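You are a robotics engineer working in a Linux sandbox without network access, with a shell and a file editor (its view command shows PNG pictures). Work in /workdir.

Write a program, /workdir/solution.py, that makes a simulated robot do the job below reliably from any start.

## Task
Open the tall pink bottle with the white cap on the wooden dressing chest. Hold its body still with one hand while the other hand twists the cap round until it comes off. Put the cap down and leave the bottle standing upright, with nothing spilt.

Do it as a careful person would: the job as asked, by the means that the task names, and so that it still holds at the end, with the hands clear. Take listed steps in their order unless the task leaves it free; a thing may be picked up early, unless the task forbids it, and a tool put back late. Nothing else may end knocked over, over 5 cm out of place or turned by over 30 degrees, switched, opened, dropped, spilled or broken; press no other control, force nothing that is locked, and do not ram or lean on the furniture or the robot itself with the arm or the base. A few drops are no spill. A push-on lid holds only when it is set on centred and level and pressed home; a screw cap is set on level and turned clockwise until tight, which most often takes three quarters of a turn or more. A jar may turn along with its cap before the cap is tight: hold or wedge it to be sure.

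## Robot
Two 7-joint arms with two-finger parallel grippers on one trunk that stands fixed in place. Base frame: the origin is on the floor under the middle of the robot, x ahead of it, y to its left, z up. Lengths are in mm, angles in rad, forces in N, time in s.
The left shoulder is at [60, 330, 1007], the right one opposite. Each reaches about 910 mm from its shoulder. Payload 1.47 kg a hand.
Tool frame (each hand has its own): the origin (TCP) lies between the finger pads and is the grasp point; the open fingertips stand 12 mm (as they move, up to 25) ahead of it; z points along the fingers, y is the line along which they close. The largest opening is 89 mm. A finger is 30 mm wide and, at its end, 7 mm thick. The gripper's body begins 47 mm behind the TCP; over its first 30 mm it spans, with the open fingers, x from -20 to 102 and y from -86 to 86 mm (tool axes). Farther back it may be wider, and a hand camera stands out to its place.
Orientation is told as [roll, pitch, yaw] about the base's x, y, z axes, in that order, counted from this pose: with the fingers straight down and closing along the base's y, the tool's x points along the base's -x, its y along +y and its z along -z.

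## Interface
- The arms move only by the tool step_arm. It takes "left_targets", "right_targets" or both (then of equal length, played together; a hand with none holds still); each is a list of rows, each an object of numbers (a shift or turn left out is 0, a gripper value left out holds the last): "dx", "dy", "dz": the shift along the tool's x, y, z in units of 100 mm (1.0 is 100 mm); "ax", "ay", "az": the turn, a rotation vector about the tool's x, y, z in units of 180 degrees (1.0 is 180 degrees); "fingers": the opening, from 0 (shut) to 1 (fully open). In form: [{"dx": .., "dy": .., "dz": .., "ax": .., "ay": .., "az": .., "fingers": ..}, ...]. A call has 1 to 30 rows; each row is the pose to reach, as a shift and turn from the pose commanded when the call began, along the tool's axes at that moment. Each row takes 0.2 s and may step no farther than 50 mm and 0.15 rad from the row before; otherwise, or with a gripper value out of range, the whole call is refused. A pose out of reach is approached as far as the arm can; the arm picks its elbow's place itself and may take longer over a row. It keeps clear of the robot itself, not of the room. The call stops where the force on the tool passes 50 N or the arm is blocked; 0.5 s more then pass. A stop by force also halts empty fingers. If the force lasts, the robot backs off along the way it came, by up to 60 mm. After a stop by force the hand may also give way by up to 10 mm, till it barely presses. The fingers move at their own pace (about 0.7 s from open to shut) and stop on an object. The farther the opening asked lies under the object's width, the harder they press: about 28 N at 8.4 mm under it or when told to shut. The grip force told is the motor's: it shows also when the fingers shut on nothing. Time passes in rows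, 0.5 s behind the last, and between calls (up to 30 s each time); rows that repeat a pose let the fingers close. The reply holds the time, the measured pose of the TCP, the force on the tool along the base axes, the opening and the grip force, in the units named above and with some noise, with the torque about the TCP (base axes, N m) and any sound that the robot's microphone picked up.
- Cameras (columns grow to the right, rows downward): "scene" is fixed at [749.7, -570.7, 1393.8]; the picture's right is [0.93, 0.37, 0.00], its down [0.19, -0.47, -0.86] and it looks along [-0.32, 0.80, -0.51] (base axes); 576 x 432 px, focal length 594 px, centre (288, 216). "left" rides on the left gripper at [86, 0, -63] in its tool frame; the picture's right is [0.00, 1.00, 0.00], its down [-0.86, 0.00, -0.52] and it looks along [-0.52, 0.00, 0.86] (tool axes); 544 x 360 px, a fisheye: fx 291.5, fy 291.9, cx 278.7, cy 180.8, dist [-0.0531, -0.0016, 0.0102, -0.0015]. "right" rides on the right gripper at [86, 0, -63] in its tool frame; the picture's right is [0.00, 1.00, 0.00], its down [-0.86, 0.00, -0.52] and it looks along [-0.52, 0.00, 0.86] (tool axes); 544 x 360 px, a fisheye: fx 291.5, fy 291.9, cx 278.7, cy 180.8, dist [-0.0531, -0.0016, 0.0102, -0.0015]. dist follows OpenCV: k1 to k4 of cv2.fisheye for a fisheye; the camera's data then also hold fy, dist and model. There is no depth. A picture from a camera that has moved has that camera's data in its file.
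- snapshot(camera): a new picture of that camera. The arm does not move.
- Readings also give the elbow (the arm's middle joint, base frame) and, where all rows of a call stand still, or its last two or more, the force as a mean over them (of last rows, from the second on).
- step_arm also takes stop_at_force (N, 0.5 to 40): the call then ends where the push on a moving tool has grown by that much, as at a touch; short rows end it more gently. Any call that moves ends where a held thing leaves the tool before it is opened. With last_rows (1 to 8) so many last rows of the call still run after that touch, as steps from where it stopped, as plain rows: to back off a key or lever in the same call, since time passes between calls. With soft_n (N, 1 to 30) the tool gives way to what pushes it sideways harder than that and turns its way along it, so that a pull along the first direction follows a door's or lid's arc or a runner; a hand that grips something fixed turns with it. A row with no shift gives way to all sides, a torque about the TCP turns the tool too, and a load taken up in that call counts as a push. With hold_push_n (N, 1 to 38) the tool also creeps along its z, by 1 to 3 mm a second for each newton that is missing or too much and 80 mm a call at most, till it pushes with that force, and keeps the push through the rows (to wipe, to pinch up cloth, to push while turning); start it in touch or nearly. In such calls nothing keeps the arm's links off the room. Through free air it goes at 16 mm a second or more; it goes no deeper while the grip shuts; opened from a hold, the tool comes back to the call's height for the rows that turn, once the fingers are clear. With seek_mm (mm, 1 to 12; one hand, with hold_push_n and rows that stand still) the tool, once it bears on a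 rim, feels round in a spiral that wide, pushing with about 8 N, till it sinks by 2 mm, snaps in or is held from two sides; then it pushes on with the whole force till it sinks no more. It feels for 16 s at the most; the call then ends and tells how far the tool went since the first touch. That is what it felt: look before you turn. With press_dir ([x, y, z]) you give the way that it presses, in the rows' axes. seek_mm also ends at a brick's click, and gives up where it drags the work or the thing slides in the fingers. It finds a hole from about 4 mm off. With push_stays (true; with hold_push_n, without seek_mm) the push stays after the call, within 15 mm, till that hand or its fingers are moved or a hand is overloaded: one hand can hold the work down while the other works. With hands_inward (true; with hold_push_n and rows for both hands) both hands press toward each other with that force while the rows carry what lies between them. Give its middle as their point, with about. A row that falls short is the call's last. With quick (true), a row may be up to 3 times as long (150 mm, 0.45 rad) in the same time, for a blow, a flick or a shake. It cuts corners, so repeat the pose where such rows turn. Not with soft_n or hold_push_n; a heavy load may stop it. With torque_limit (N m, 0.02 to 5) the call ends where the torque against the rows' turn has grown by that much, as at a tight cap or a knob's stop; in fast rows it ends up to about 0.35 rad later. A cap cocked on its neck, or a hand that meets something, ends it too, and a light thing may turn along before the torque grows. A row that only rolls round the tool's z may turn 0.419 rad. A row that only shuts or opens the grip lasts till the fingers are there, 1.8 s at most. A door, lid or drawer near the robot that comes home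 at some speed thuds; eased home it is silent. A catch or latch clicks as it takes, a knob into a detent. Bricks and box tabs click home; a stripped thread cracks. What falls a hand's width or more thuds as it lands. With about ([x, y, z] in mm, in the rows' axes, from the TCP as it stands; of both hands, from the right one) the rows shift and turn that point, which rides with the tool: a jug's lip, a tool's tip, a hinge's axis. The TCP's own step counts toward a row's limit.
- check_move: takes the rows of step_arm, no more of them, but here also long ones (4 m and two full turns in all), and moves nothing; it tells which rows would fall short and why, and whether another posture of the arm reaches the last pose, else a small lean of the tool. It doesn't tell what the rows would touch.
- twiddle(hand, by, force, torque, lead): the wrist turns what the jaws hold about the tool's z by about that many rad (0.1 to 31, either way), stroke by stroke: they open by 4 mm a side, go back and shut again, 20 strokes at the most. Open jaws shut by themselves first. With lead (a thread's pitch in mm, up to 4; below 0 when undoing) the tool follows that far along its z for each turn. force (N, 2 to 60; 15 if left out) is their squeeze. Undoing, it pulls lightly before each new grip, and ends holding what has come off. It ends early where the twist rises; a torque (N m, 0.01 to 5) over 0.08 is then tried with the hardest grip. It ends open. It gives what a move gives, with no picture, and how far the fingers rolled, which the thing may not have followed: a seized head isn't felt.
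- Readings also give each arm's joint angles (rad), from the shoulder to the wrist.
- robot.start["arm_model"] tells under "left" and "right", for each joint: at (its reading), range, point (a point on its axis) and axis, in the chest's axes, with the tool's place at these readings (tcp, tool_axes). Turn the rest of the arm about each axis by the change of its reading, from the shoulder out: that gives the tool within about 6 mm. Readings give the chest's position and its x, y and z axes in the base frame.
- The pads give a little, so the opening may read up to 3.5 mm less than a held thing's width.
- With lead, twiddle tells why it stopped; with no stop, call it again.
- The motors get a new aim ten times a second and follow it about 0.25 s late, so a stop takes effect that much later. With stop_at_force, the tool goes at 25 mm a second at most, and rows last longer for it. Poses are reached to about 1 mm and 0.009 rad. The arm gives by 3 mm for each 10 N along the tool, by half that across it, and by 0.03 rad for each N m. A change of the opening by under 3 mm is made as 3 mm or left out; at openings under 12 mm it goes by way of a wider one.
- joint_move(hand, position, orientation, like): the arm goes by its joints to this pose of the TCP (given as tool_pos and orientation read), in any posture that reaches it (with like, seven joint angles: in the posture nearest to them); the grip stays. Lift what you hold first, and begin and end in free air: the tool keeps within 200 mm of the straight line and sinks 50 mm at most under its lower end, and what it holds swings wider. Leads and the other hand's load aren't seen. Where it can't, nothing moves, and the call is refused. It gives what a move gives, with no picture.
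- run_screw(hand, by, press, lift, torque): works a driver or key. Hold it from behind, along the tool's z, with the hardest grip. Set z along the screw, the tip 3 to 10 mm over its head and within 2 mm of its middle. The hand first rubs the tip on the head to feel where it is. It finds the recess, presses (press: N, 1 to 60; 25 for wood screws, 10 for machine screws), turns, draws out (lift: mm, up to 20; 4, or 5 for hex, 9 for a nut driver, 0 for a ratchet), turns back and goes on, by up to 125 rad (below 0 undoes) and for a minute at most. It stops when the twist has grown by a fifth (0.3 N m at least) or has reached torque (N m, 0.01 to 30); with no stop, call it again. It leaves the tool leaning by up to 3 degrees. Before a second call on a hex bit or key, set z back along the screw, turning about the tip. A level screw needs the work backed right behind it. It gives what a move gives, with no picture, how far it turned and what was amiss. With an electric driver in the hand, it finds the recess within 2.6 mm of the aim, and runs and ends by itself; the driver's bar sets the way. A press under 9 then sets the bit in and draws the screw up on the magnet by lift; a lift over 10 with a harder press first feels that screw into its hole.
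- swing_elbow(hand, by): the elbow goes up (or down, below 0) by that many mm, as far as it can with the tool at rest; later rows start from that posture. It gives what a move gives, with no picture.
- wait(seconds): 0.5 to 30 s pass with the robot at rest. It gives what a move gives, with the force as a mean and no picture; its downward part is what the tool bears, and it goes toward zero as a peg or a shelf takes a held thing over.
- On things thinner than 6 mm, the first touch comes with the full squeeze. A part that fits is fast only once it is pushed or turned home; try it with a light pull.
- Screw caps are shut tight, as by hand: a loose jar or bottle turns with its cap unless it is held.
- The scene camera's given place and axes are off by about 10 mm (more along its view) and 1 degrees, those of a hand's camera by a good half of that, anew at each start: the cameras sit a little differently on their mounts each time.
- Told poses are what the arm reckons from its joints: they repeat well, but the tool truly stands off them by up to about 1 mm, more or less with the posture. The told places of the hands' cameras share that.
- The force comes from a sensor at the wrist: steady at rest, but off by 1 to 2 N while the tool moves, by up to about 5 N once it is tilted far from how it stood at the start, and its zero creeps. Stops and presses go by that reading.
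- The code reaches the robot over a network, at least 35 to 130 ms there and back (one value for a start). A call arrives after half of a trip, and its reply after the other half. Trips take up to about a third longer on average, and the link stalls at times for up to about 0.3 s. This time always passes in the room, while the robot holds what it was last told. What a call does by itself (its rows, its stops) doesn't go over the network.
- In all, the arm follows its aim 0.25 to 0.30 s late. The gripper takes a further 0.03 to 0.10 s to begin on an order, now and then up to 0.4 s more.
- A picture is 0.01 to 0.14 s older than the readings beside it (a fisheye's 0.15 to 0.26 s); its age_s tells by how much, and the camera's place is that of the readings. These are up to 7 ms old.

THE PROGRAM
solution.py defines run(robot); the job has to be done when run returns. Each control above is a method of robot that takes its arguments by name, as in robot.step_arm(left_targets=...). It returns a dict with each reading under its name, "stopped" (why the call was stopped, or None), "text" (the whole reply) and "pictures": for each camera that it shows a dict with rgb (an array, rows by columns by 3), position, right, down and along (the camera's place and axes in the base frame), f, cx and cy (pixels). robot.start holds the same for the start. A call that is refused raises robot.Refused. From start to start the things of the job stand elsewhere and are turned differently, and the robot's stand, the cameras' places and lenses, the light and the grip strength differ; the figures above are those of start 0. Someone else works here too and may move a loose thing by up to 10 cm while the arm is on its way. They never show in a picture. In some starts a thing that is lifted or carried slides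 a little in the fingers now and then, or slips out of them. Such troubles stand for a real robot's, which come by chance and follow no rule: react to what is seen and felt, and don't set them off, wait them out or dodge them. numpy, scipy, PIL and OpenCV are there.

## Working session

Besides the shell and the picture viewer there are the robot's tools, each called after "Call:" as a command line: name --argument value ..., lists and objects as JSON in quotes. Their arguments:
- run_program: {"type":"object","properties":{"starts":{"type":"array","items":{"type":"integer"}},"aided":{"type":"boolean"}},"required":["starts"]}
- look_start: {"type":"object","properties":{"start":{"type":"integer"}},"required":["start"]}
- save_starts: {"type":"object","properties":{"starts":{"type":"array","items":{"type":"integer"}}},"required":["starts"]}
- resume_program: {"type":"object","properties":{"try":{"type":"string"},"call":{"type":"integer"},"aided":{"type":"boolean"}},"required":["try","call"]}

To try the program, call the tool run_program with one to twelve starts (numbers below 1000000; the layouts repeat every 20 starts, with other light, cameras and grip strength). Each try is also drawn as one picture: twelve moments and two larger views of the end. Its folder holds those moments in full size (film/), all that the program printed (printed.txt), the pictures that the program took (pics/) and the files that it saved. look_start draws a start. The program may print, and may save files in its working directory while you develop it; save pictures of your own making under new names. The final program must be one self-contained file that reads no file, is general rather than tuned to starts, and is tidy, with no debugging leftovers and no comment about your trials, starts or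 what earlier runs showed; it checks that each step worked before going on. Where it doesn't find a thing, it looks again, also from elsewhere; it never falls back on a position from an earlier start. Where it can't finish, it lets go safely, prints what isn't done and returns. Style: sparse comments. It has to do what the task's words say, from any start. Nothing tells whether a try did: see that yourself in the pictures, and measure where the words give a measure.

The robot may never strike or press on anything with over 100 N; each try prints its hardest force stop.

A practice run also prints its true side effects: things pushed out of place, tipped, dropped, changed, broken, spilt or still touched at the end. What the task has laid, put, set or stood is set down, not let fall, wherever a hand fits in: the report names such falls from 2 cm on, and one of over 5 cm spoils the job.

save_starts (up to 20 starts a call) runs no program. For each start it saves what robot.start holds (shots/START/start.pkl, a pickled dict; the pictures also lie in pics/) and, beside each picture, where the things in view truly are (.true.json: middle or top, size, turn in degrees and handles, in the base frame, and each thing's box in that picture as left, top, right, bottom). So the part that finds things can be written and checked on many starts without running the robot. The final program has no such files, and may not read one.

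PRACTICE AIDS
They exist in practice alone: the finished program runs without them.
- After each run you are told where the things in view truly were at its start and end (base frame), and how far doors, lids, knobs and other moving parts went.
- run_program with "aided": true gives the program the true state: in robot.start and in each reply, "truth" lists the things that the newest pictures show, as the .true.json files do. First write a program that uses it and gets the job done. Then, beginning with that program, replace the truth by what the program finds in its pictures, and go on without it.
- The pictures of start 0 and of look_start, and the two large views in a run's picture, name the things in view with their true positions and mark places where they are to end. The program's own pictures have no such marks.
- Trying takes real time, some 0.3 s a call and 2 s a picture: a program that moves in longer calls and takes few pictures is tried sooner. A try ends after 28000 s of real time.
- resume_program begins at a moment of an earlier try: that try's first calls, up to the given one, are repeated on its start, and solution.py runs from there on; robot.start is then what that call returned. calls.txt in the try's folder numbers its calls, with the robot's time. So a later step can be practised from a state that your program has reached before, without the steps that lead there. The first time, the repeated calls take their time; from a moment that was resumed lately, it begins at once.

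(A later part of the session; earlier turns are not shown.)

View /workdir/pics/m_scene_0.png

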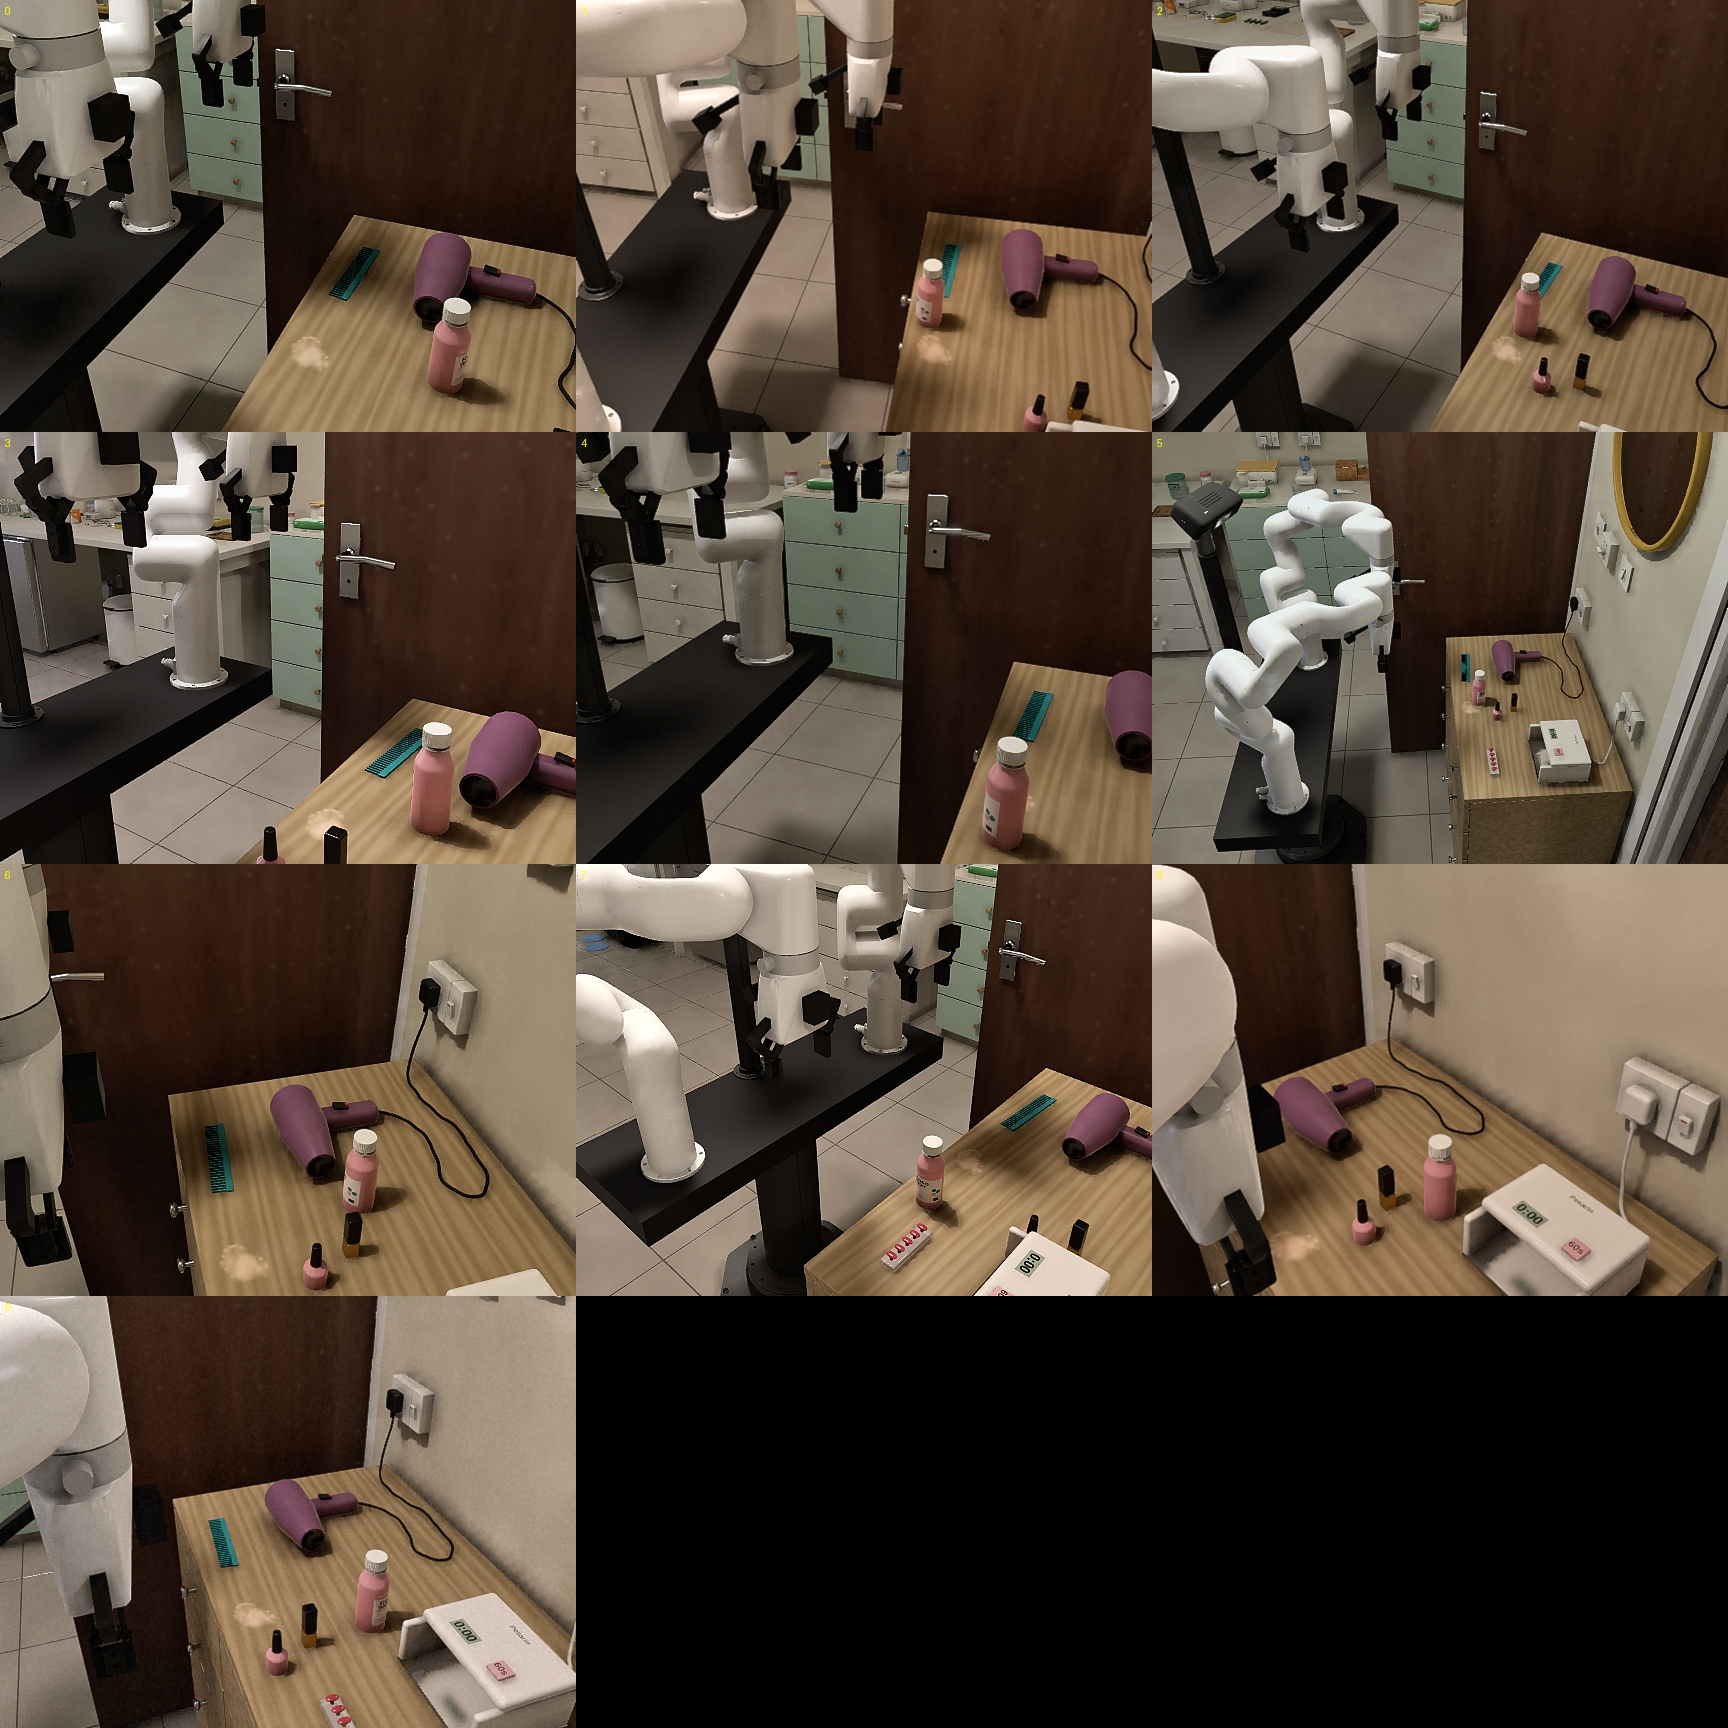

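View /workdir/pics/m_scene_1.png

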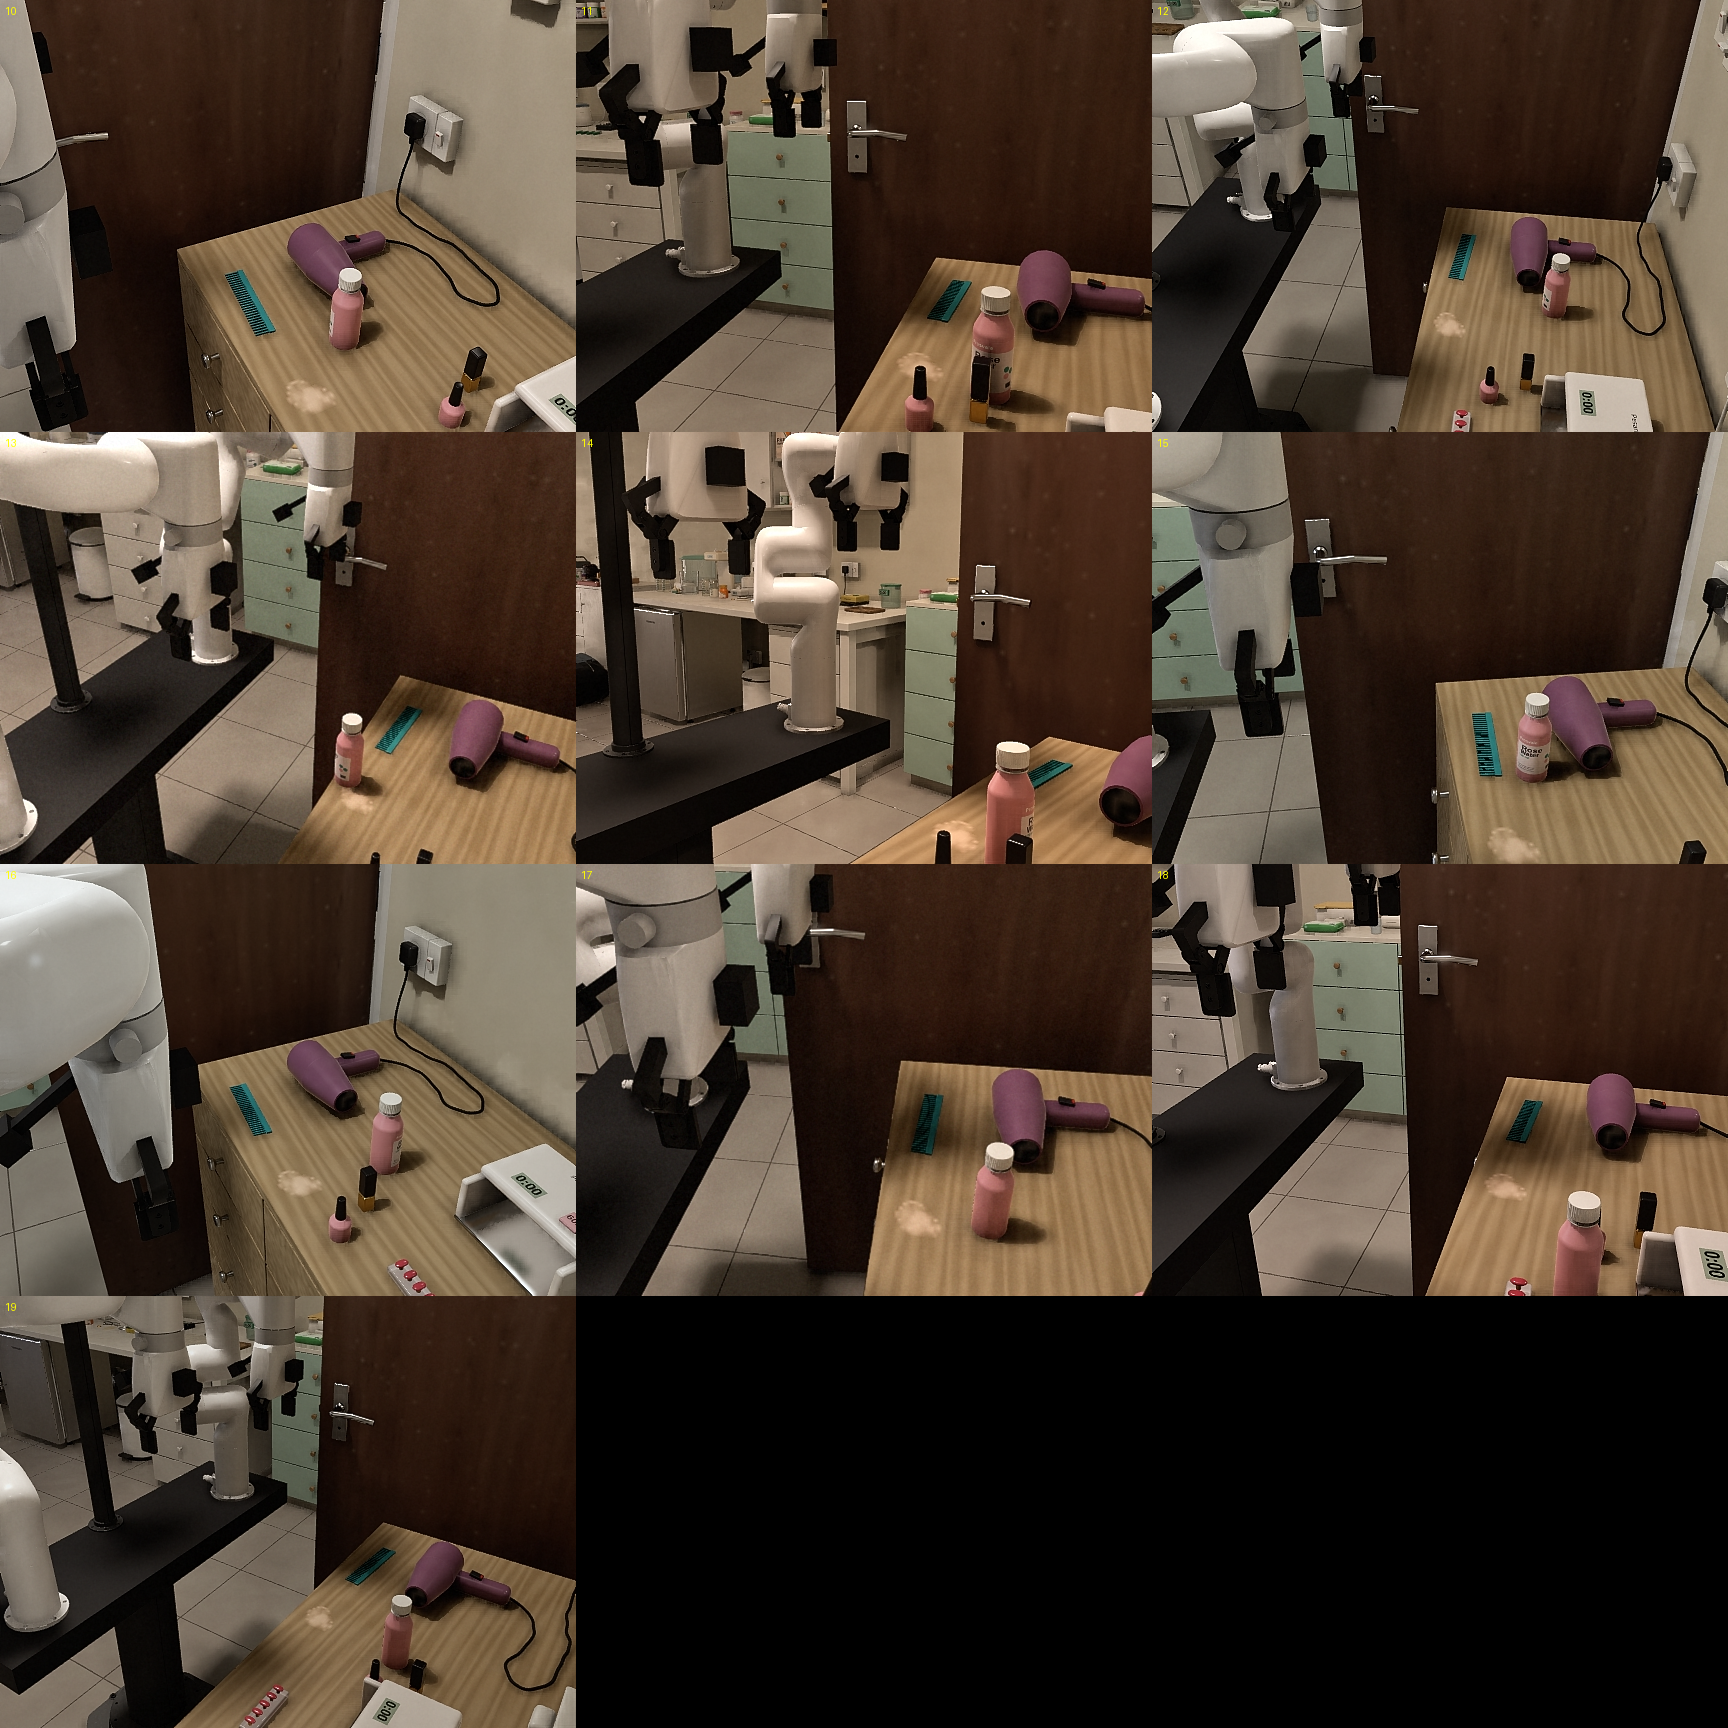

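View /workdir/pics/m_right_0.png

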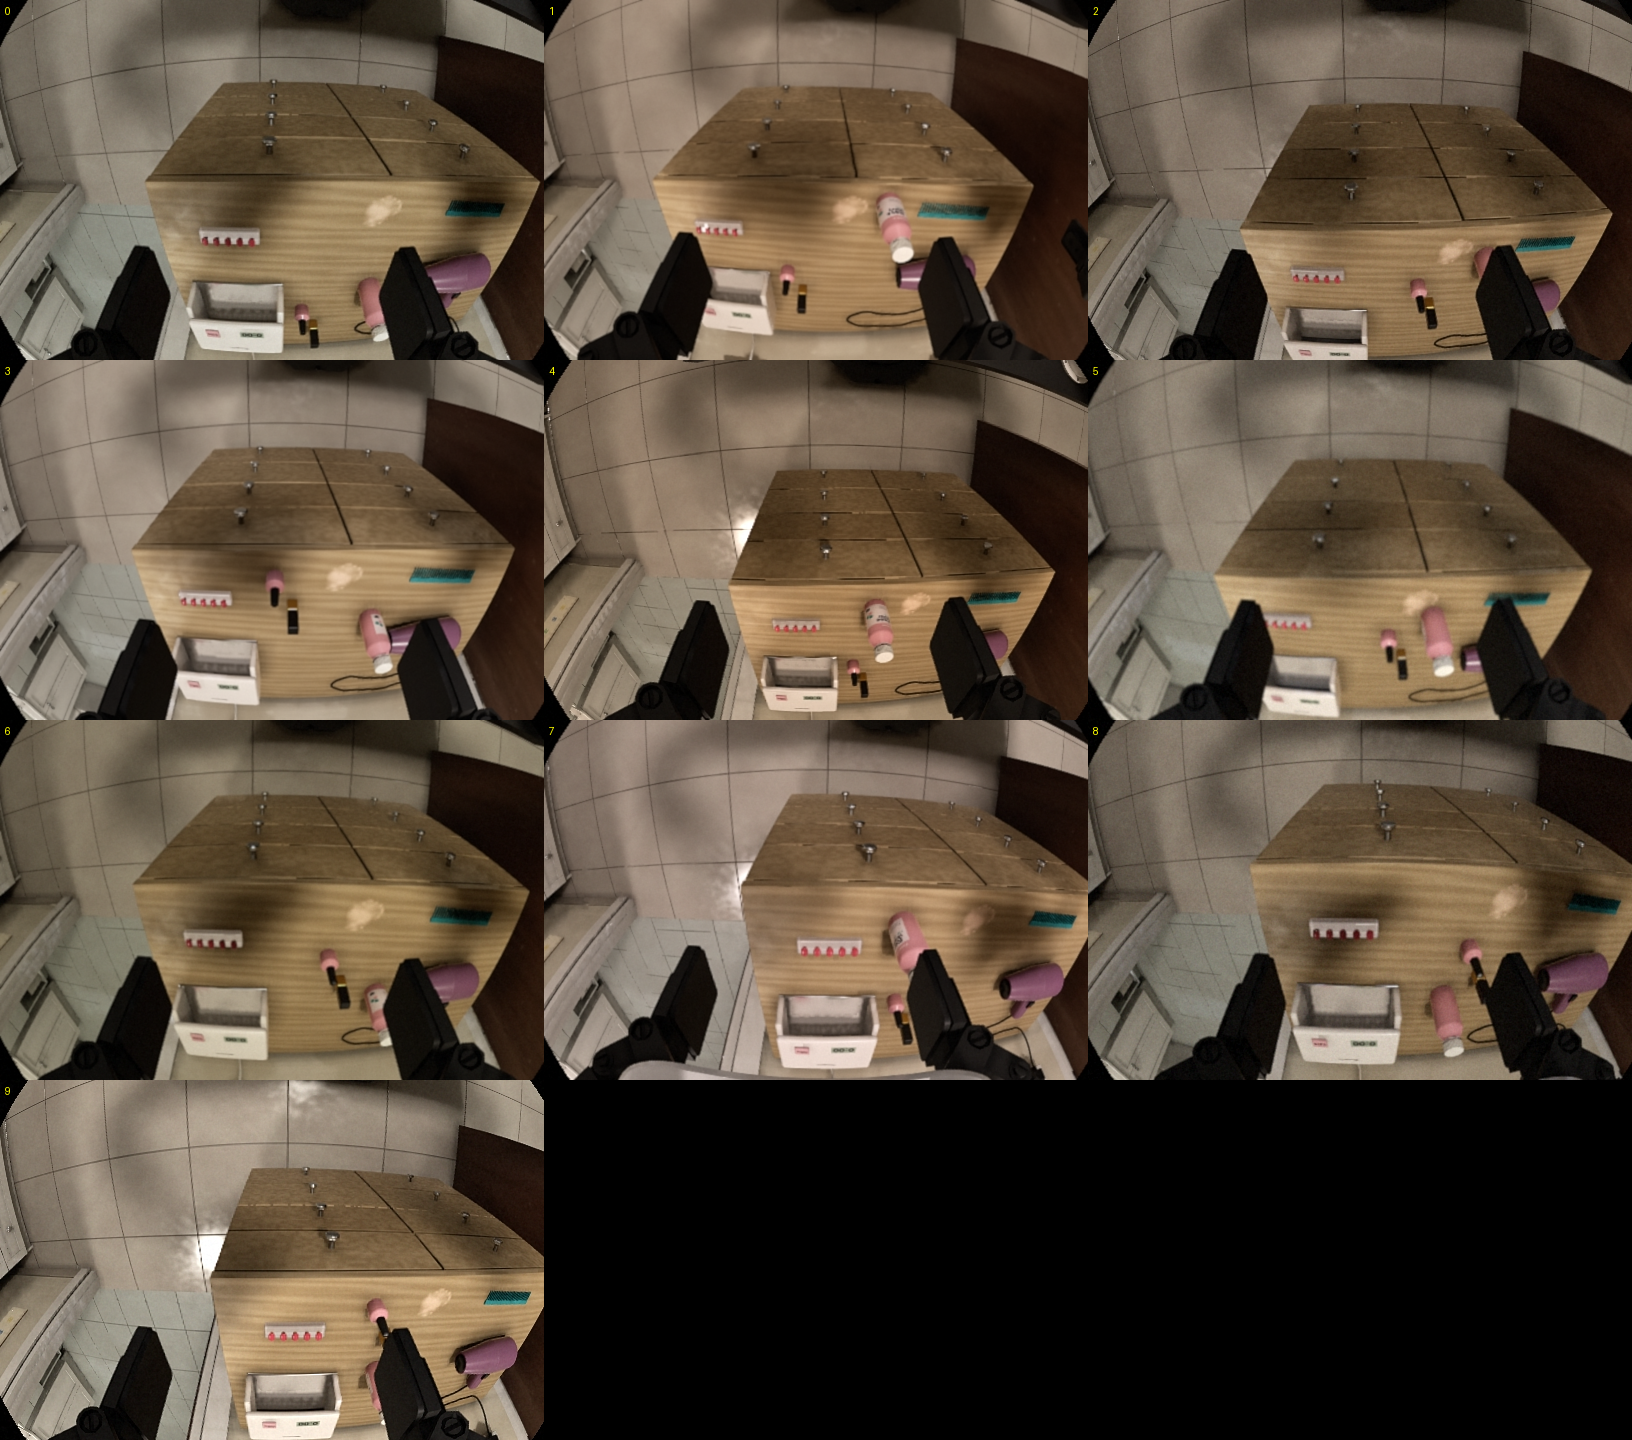

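View /workdir/pics/m_left_1.png

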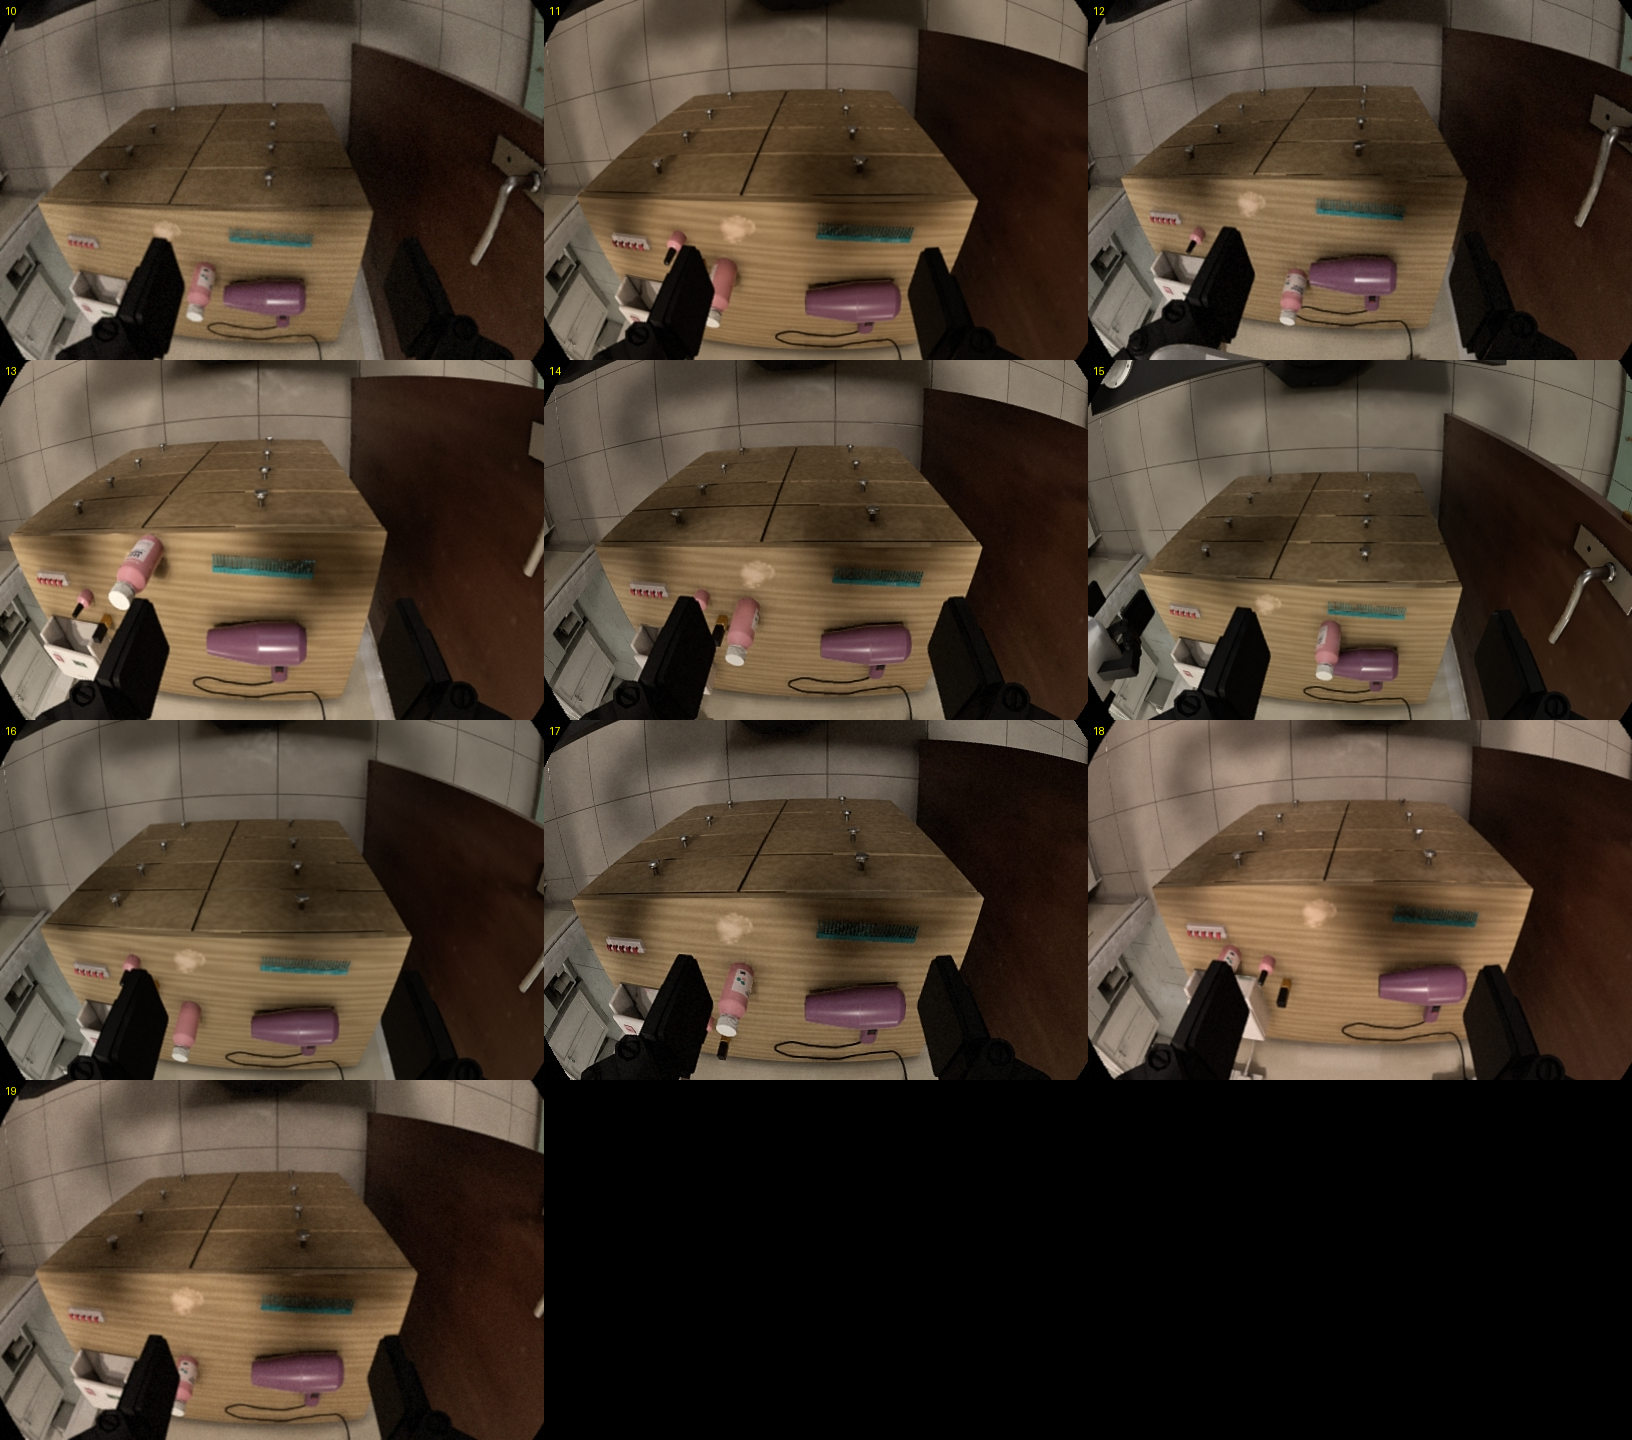

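```bash
mkdir -p /workdir/dev && cd /workdir/dev && cat > kin.py <<'EOF'
import numpy as np, pickle, json
from scipy.spatial.transform import Rotation as Rot
R0=np.diag([-1.,1.,-1.])
def load(i):
    s=pickle.load(open(f'/workdir/shots/{i}/start.pkl','rb'))
    th={}
    for c in ['scene','left','right']:
        for t in json.load(open(f'/workdir/shots/{i}/pics/000_{c}.true.json'))['things']:
            th[t['name']]=t
    return s,th
def rot(a,t):
    K=np.array([[0,-a[2],a[1]],[a[2],0,-a[0]],[-a[1],a[0],0]])
    return np.eye(3)+np.sin(t)*K+(1-np.cos(t))*K@K
class Arm:
    def __init__(s,start,hand):
        m=start['arm_model'][hand]
        C=np.array(start['chest axes']).T; o=np.array(start['chest position'])
        s.at=np.array(m['at']); s.rng=np.array(m['range'])
        s.pt=np.array(m['point'])@C.T+o; s.ax=np.array(m['axis'])@C.T
        s.ax/=np.linalg.norm(s.ax,axis=1)[:,None]
        s.tcp=C@m['tcp']+o; s.R=Rot.from_matrix(C@np.array(m['tool_axes']).T).as_matrix()
    def fk(s,q):
        R=np.eye(3);t=np.zeros(3);P=[];A=[]
        for i in range(7):
            P.append(R@s.pt[i]+t);A.append(R@s.ax[i])
            r=rot(s.ax[i],q[i]-s.at[i]); t=t+R@(s.pt[i]-r@s.pt[i]); R=R@r
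        return R@s.tcp+t,R@s.R,np.array(P),np.array(A)
    def ik(s,p,R,q0,n=200):
        q=np.array(q0,float)
        for k in range(n):
            pp,RR,P,A=s.fk(q)
            e=np.r_[(p-pp)/300,Rot.from_matrix(R@RR.T).as_rotvec()]
            J=np.vstack([np.cross(A,pp-P).T/300,A.T])
            Ji=J.T@np.linalg.inv(J@J.T+1e-3*np.eye(6))
            dq=Ji@e+(np.eye(7)-Ji@J)@(q0-q)*0.1*(k<n*0.7)
            q=np.clip(q+dq*min(1,0.3/max(1e-9,abs(dq).max())),s.rng[:,0]+.05,s.rng[:,1]-.05)
        return q,np.linalg.norm(e)*300
def pose(az,tilt,roll=0):
    "fingers lean by tilt from straight down toward azimuth az; camera on the far/upper side"
    z=np.array([np.cos(az)*np.sin(tilt),np.sin(az)*np.sin(tilt),-np.cos(tilt)])
    x=np.array([np.cos(az)*np.cos(tilt),np.sin(az)*np.cos(tilt),np.sin(tilt)])
    return np.c_[x,np.cross(z,x),z]@rot(np.array([0,0,1.]),roll)
EOF
python3 -c "
from kin import *
np.set_printoptions(precision=2,suppress=True,linewidth=150)
s,th=load(0)
L=Arm(s,'left');Rr=Arm(s,'right')
for a in (L,Rr):
    p,R,P,A=a.fk(np.zeros(7));print(p,R,P,A,sep='\n')
for i in range(20):
    s,th=load(i);b=np.array(th['rose water bottle']['centre'])
    print(i,b,'dist L %.0f R %.0f'%(np.hypot(b[0]-60,b[1]-330),np.hypot(b[0]-60,b[1]+330)), s['left_joint angles'], s['right_joint angles'])
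"

```

```text
[ -41.14  330.21 1889.39]
[[-1.  0.  0.]
 [-0. -1.  0.]
 [ 0.  0.  1.]]
[[  59.77  330.22 1007.  ]
 [  59.77  330.22 1007.  ]
 [  59.83  330.23 1300.02]
 [ 112.27  330.29 1299.97]
 [  34.72  330.22 1642.51]
 [  34.72  330.22 1642.51]
 [ -41.21  330.18 1739.59]]
[[ 0.  0. -1.]
 [-0.  1.  0.]
 [-0. -0. -1.]
 [-0.  1. -0.]
 [-0. -0. -1.]
 [-0.  1. -0.]
 [-0. -0. -1.]]
[ -41.04 -329.92 1889.28]
[[-1.  0. -0.]
 [-0. -1.  0.]
 [-0.  0.  1.]]
[[  60.03 -329.78 1007.  ]
 [  60.03 -329.78 1007.  ]
 [  60.03 -329.75 1299.99]
 [ 112.57 -329.74 1300.02]
 [  35.03 -329.79 1642.46]
 [  35.03 -329.79 1642.46]
 [ -41.01 -329.84 1739.48]]
[[ 0.  0.  1.]
 [-0.  1.  0.]
 [-0. -0.  1.]
 [-0.  1. -0.]
 [-0. -0.  1.]
 [-0.  1.  0.]
 [-0.  0.  1.]]
0 [730.  28. 864.] dist L 735 R 760 [1.114, -0.543, -0.431, 2.049, -0.218, 1.595, -2.409] [1.004, -0.485, -0.358, 2.089, -0.164, 1.511, -2.449]
1 [576. -18. 864.] dist L 622 R 603 [1.189, -0.332, -0.656, 2.0, -0.204, 1.41, -2.548] [1.012, -0.379, -0.339, 1.866, -0.124, 1.635, -2.456]
2 [659.  77. 864.] dist L 650 R 724 [1.11, -0.506, -0.419, 1.962, -0.199, 1.648, -2.419] [1.026, -0.429, -0.363, 2.061, -0.15, 1.484, -2.435]
3 [695.  31. 864.] dist L 702 R 730 [1.086, -0.531, -0.414, 2.063, -0.204, 1.574, -2.417] [1.005, -0.401, -0.337, 1.913, -0.129, 1.609, -2.454]
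4 [ 645. -123.  864.] dist L 740 R 621 [0.723, -0.218, -0.063, 1.758, -0.014, 1.602, -2.48] [1.117, -0.7, -0.421, 2.023, -0.271, 1.768, -2.405]
5 [675.  -8. 864.] dist L 702 R 694 [0.99, -0.332, -0.312, 1.852, -0.099, 1.606, -2.452] [0.986, -0.382, -0.319, 1.99, -0.119, 1.517, -2.449]
6 [731.  74. 864.] dist L 718 R 783 [1.197, -0.627, -0.489, 2.101, -0.279, 1.607, -2.361] [0.984, -0.377, -0.318, 1.962, -0.115, 1.541, -2.452]
7 [ 548. -125.  864.] dist L 667 R 529 [0.763, -0.164, -0.054, 1.848, -0.009, 1.459, -2.433] [1.302, -0.744, -0.724, 2.154, -0.464, 1.588, -2.426]
8 [742. -63. 864.] dist L 787 R 732 [0.672, -0.276, -0.033, 2.007, -0.009, 1.41, -2.499] [1.424, -0.511, -0.815, 2.028, -0.367, 1.487, -2.433]
9 [809. -66. 864.] dist L 847 R 794 [0.941, -0.396, -0.297, 2.079, -0.115, 1.445, -2.459] [1.569, -0.752, -0.939, 1.977, -0.586, 1.653, -2.414]
10 [743. -18. 864.] dist L 767 R 751 [1.152, -0.428, -0.442, 1.888, -0.18, 1.642, -2.407] [1.117, -0.611, -0.436, 2.077, -0.244, 1.627, -2.405]
11 [685. -76. 864.] dist L 745 R 675 [0.675, -0.281, -0.038, 1.995, -0.012, 1.428, -2.501] [1.356, -0.644, -0.749, 2.059, -0.421, 1.583, -2.431]
12 [790. -21. 864.] dist L 810 R 793 [1.098, -0.375, -0.398, 1.852, -0.143, 1.635, -2.426] [0.998, -0.496, -0.356, 2.094, -0.168, 1.517, -2.45]
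13 [562.  -3. 864.] dist L 602 R 599 [1.527, -0.565, -0.848, 1.948, -0.414, 1.59, -2.388] [1.03, -0.405, -0.36, 2.028, -0.14, 1.496, -2.435]
14 [669. -13. 864.] dist L 699 R 687 [0.834, -0.361, -0.202, 1.93, -0.072, 1.566, -2.498] [1.086, -0.461, -0.408, 2.046, -0.178, 1.524, -2.417]
15 [701. 147. 864.] dist L 667 R 799 [1.166, -0.733, -0.433, 2.002, -0.295, 1.813, -2.377] [0.663, -0.129, 0.058, 1.843, 0.005, 1.426, -2.423]
16 [783. -60. 864.] dist L 821 R 772 [0.92, -0.351, -0.262, 1.953, -0.089, 1.525, -2.464] [1.321, -0.702, -0.747, 2.15, -0.456, 1.552, -2.423]
17 [637.  11. 864.] dist L 659 R 670 [0.857, -0.447, -0.246, 2.103, -0.106, 1.473, -2.498] [1.073, -0.499, -0.407, 2.077, -0.19, 1.529, -2.421]
18 [ 698. -289.  864.] dist L 889 R 639 [0.63, 0.035, 0.164, 1.422, -0.005, 1.684, -2.349] [1.297, -0.871, -0.644, 2.058, -0.489, 1.813, -2.421]
19 [ 760. -117.  864.] dist L 831 R 732 [0.641, -0.199, 0.028, 1.833, 0.005, 1.508, -2.473] [1.148, -0.576, -0.443, 1.977, -0.237, 1.691, -2.4]
```

```bash
cd /workdir/dev && python3 -c "
from kin import *
np.set_printoptions(precision=2,suppress=True,linewidth=150)
s,th=load(13)
L=Arm(s,'left');Rr=Arm(s,'right')
for W in ([562,-3],[640,-100],[540,-150],[640,50]):
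  print(W)
  for az in (0,-20,-40,-60):
    q,e=L.ik(np.r_[W,865.],pose(np.radians(az),np.pi/2),np.array([.5,.4,0,1.0,0,-.9,0]))
    p,R,P,A=L.fk(q);print(' L',az,q,round(e,1),P[3],P[4],P[6])
  for roll in (-1.5,0,1.5):
    az=np.arctan2(W[1]+330,W[0]-60)
    q,e=Rr.ik(np.r_[W,938.],pose(az,0,roll),np.array([az,.5,0,1.7,0,1.2,0]))
    p,R,P,A=Rr.fk(q);print(' R',roll,q,round(e,1),P[3],P[4],P[6])
"

```

```text
[562, -3]
 L 0 [ 0.77  1.07  0.19  1.85  0.85 -1.54 -0.28] 0.0 [ 254.85  126.89 1103.12] [315.21 -24.24 791.93] [412.2   -2.96 864.95]
 L -20 [ 0.67  0.98  0.09  2.1   0.37 -1.54 -0.09] 0.0 [ 271.49  157.89 1125.77] [327.73  74.9  789.22] [421.25  48.27 864.95]
 L -40 [ 0.51  0.97 -0.    2.14 -0.19 -1.54  0.01] 0.0 [ 296.68  197.58 1129.07] [373.39 156.16 788.9 ] [447.27  93.32 864.95]
 L -60 [ 0.38  1.02 -0.1   1.97 -0.72 -1.51  0.16] 0.0 [ 319.04  232.27 1115.65] [449.3 216.9 789.9] [487.13 126.75 864.95]
 R -1.5 [ 0.39  0.47  0.23  1.51 -0.11  1.18 -1.43] 0.0 [ 220.16 -250.22 1244.89] [ 501.46  -48.78 1184.82] [ 562.06   -2.93 1087.8 ]
 R 0 [ 0.58  0.46 -0.    1.51  0.    1.17 -0.  ] 0.0 [ 208.58 -233.12 1246.06] [ 498.4   -44.55 1184.82] [ 562.07   -3.06 1087.8 ]
 R 1.5 [ 0.76  0.47 -0.24  1.51  0.11  1.18  1.43] 0.0 [ 197.48 -215.68 1244.99] [ 495.53  -40.02 1184.82] [ 561.95   -3.08 1087.8 ]
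[640, -100]
 L 0 [ 0.83  1.4   0.25  1.03  0.89 -1.29 -0.71] 0.0 [ 250.3   101.39 1007.1 ] [ 393.21 -149.53  807.27] [490.2  -99.96 864.95]
 L -20 [ 0.75  1.17  0.09  1.56  0.46 -1.23 -0.25] 0.0 [ 269.52  129.47 1072.99] [401.63 -33.35 791.29] [499.25 -48.73 864.95]
 L -40 [ 0.58  1.13  0.03  1.67 -0.11 -1.22  0.01] 0.0 [ 299.17  171.27 1084.83] [451.56  59.35 788.9 ] [525.27  -3.68 864.95]
 L -60 [ 0.44  1.21 -0.05  1.45 -0.67 -1.21  0.33] 0.0 [ 325.7   207.56 1060.59] [538.07 126.12 793.04] [565.13  29.75 864.95]
 R -1.5 [ 0.2   0.57  0.24  1.36 -0.14  1.23 -1.42] 0.0 [ 254.12 -277.06 1226.37] [ 571.84 -133.41 1184.82] [ 640.08  -99.94 1087.8 ]
 R 0 [ 0.38  0.56 -0.    1.36  0.    1.23 -0.  ] 0.0 [ 245.4  -256.39 1227.95] [ 569.42 -128.1  1184.82] [ 640.06 -100.07 1087.8 ]
 R 1.5 [ 0.55  0.57 -0.24  1.36  0.14  1.23  1.42] 0.0 [ 237.43 -235.38 1226.5 ] [ 567.32 -122.5  1184.82] [ 639.93 -100.07 1087.8 ]
[540, -150]
 L 0 [ 0.98  1.39  0.34  1.06  0.96 -1.46 -0.75] 0.0 [ 211.68   74.13 1010.5 ] [ 293.21 -202.09  809.57] [ 390.2  -149.96  864.95]
 L -20 [ 0.9   1.14  0.18  1.64  0.64 -1.37 -0.35] 0.0 [ 230.43   98.05 1082.  ] [299.28 -89.82 793.41] [399.25 -98.73 864.95]
 L -40 [ 0.76  1.06  0.1   1.85  0.12 -1.35 -0.11] 0.0 [ 259.5   131.94 1104.14] [345.55   2.19 789.37] [425.27 -53.68 864.95]
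 L -60 [ 0.6   1.08  0.03  1.8  -0.45 -1.32  0.09] 0.0 [ 292.51  169.01 1099.09] [422.56  67.16 789.21] [465.13 -20.25 864.95]
 R -1.5 [ 0.25  0.17  0.11  1.92 -0.02  1.05 -1.48] 0.0 [ 156.01 -298.93 1287.  ] [ 469.35 -177.76 1184.82] [ 540.08 -149.95 1087.8 ]
 R 0 [ 0.36  0.17 -0.    1.92  0.    1.05 -0.  ] 0.0 [ 154.28 -294.52 1287.06] [ 468.9  -176.76 1184.82] [ 540.06 -150.07 1087.8 ]
 R 1.5 [ 0.46  0.17 -0.11  1.92  0.02  1.05  1.48] 0.0 [ 152.53 -290.11 1287.05] [ 468.37 -175.65 1184.82] [ 539.93 -150.06 1087.8 ]
[640, 50]
 L 0 [ 0.64  1.08  0.1   1.8   0.69 -1.42 -0.23] 0.0 [ 283.24  157.04 1100.31] [393.21  32.39 790.97] [490.2   50.04 864.95]
 L -20 [ 0.51  1.01  0.01  1.99  0.17 -1.44 -0.03] 0.0 [ 300.87  195.1  1117.63] [407.33 132.3  788.93] [499.25 101.27 864.95]
 L -40 [ 0.35  1.03 -0.07  1.94 -0.39 -1.43  0.12] 0.0 [ 322.31  238.3  1113.02] [456.92 215.75 789.46] [525.27 146.32 864.95]
 L -60 [ 0.26  1.14 -0.18  1.64 -0.86 -1.45  0.38] 0.0 [ 340.63  266.58 1082.4 ] [541.25 277.95 794.41] [565.13 179.75 864.95]
 R -1.5 [ 0.52  0.97  0.17  0.68 -0.14  1.5  -1.45] 0.0 [ 290.77 -188.44 1130.92] [ 578.47    5.55 1184.82] [ 640.06   50.07 1087.8 ]
 R 0 [ 0.58  0.96  0.    0.68 -0.    1.5  -0.  ] 0.0 [ 286.07 -181.84 1131.88] [ 576.51    8.28 1184.82] [ 640.07   49.94 1087.8 ]
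 R 1.5 [ 0.64  0.96 -0.17  0.68  0.14  1.5   1.45] 0.0 [ 281.58 -174.89 1131.48] [ 574.55   11.2  1184.82] [ 639.95   49.92 1087.8 ]
```

```bash
cd /workdir/dev && cat > base.py <<'EOF'
import numpy as np, pickle, time, os, warnings
from scipy.spatial.transform import Rotation as Rot
warnings.filterwarnings('ignore')
np.set_printoptions(precision=3,suppress=True,linewidth=170)
R0=np.diag([-1.,1.,-1.])
def rot(a,t):
    K=np.array([[0,-a[2],a[1]],[a[2],0,-a[0]],[-a[1],a[0],0]])
    return np.eye(3)+np.sin(t)*K+(1-np.cos(t))*K@K
def pose(az,tilt,roll=0):
    z=np.array([np.cos(az)*np.sin(tilt),np.sin(az)*np.sin(tilt),-np.cos(tilt)])
    x=np.array([np.cos(az)*np.cos(tilt),np.sin(az)*np.cos(tilt),np.sin(tilt)])
    return np.c_[x,np.cross(z,x),z]@rot(np.array([0,0,1.]),roll)
class Arm:
    def __init__(s,start,hand):
        m=start['arm_model'][hand]
        C=np.array(start['chest axes']).T; o=np.array(start['chest position'])
        s.at=np.array(m['at']); s.rng=np.array(m['range'])
        s.pt=np.array(m['point'])@C.T+o; s.ax=np.array(m['axis'])@C.T
        s.ax/=np.linalg.norm(s.ax,axis=1)[:,None]
        s.tcp=C@m['tcp']+o; s.R=Rot.from_matrix(C@np.array(m['tool_axes']).T).as_matrix()
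    def fk(s,q):
        R=np.eye(3);t=np.zeros(3);P=[];A=[]
        for i in range(7):
            P.append(R@s.pt[i]+t);A.append(R@s.ax[i])
            r=rot(s.ax[i],q[i]-s.at[i]); t=t+R@(s.pt[i]-r@s.pt[i]); R=R@r
        return R@s.tcp+t,R@s.R,np.array(P),np.array(A)
    def ik(s,p,R,q0,n=60):
        q0=np.array(q0,float);q=q0.copy()
        for k in range(n):
            pp,RR,P,A=s.fk(q)
            e=np.r_[(p-pp)/300,Rot.from_matrix(R@RR.T).as_rotvec()]
            J=np.vstack([np.cross(A,pp-P).T/300,A.T])
            Ji=J.T@np.linalg.inv(J@J.T+1e-3*np.eye(6))
            dq=Ji@e+(np.eye(7)-Ji@J)@(q0-q)*0.1*(k<n*0.7)
            q=np.clip(q+dq*min(1,0.3/max(1e-9,abs(dq).max())),s.rng[:,0]+.05,s.rng[:,1]-.05)
        return q,np.linalg.norm(e)*300
class B:
    def __init__(s,robot):
        s.r=robot; s.last=robot.start; s.log=[]
        s.truth={}
        s.take(robot.start,'start')
        s.arm={h:Arm(robot.start,h) for h in ('left','right')} if 'arm_model' in robot.start else None
    def take(s,rep,tag):
        s.last={**s.last,**rep}
        for t in rep.get('truth',[]) or []: s.truth[t['name']]=t
        s.log.append((tag,rep))
        return rep
    def call(s,name,quiet=False,**k):
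        t=time.time()
        rep=getattr(s.r,name)(**k)
        s.take(rep,name)
        if not quiet:
            print('==',name,{a:(b if 'targets' not in a else len(b)) for a,b in k.items()},'real %.1f'%(time.time()-t),list(rep.get('pictures',{})),'stopped',rep.get('stopped'))
            print('   '+' | '.join(l for l in rep['text'].split('\n') if not l.startswith('chest')))
        return rep
    def pose(s,h):
        return np.array(s.last[h+'_tool_pos']),Rot.from_euler('xyz',s.last[h+'_orientation']).as_matrix()@R0
    def jm(s,h,p,R,like):
        q,e=s.arm[h].ik(np.array(p,float),R,like)
        print('ik',q,e)
        return s.call('joint_move',hand=h,position=[float(v) for v in p],orientation=Rot.from_matrix(R@R0).as_euler('xyz').tolist(),like=q.tolist())
    def mv(s,h,p=None,R=None,f=None,step=25,hold=0,**k):
        p0,Rc=s.pose(h)
        d=np.zeros(3) if p is None else Rc.T@(np.array(p)-p0)
        w=np.zeros(3) if R is None else Rot.from_matrix(Rc.T@R).as_rotvec()
        n=int(max(1,np.ceil(np.linalg.norm(d)/step),np.ceil(np.linalg.norm(w)/.12)))
        rows=[]
        for i in list(range(1,n+1))+[n]*hold:
            r=dict(zip(('dx','dy','dz','ax','ay','az'),map(float,np.r_[d/100,w/np.pi]*i/n)))
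            if f is not None: r['fingers']=f
            rows.append(r)
        return s.call('step_arm',**{h+'_targets':rows},**k)
    def snap(s,c):
        rep=s.call('snapshot',quiet=True,camera=c)
        print('snap',c,list(rep.keys())[:6],[(t['name'],t['centre'],t.get('yaw'),t.get('tilt')) for t in rep.get('truth',[]) if 'rose' in t['name']])
        return rep
    def save(s):
        pickle.dump(s.log,open('log.pkl','wb'))
EOF
cat > e1.py <<'EOF'
def run(robot):
    b=B(robot)
    try:
        print(os.getcwd())
        c=np.array(b.truth['rose water bottle']['centre']);print(c)
        b.jm('right',[560,-200,1130],pose(0,0.45),[.3,.1,0,1.7,0,1.2,0]);b.snap('right')
        b.jm('left',[560,130,1130],pose(0,0.45),[.3,.1,0,1.7,0,1.2,0]);b.snap('left');b.snap('scene')
        az=np.radians(-30);Rh=pose(az,np.pi/2);g=np.r_[c[:2],868.]
        b.jm('left',g-Rh[:,2]*100+[0,0,120],Rh,[.5,.6,0,1.9,0,-1.4,0])
        b.mv('left',g-Rh[:,2]*100,Rh)
        b.snap('left');b.snap('scene');b.snap('right')
        b.mv('left',g,Rh,step=15,stop_at_force=5)
        b.mv('left',f=0.)
        b.snap('left');b.snap('scene');b.snap('right')
        Rt=pose(0.,0)
        b.mv('right',np.r_[c[:2],1030],Rt,f=.65)
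        b.snap('right')
        b.mv('right',np.r_[c[:2],938],Rt,step=15,stop_at_force=5)
        b.snap('left');b.snap('scene');b.snap('right')
        b.mv('right',f=0.)
        b.snap('left');b.snap('right')
        for i in range(4):
            b.call('twiddle',hand='right',by=-3.,force=30,torque=2.,lead=-3.)
            b.snap('left');b.snap('scene')
    finally:
        b.save()
EOF
cat base.py e1.py > ../solution.py
```

```text
(no output)
```

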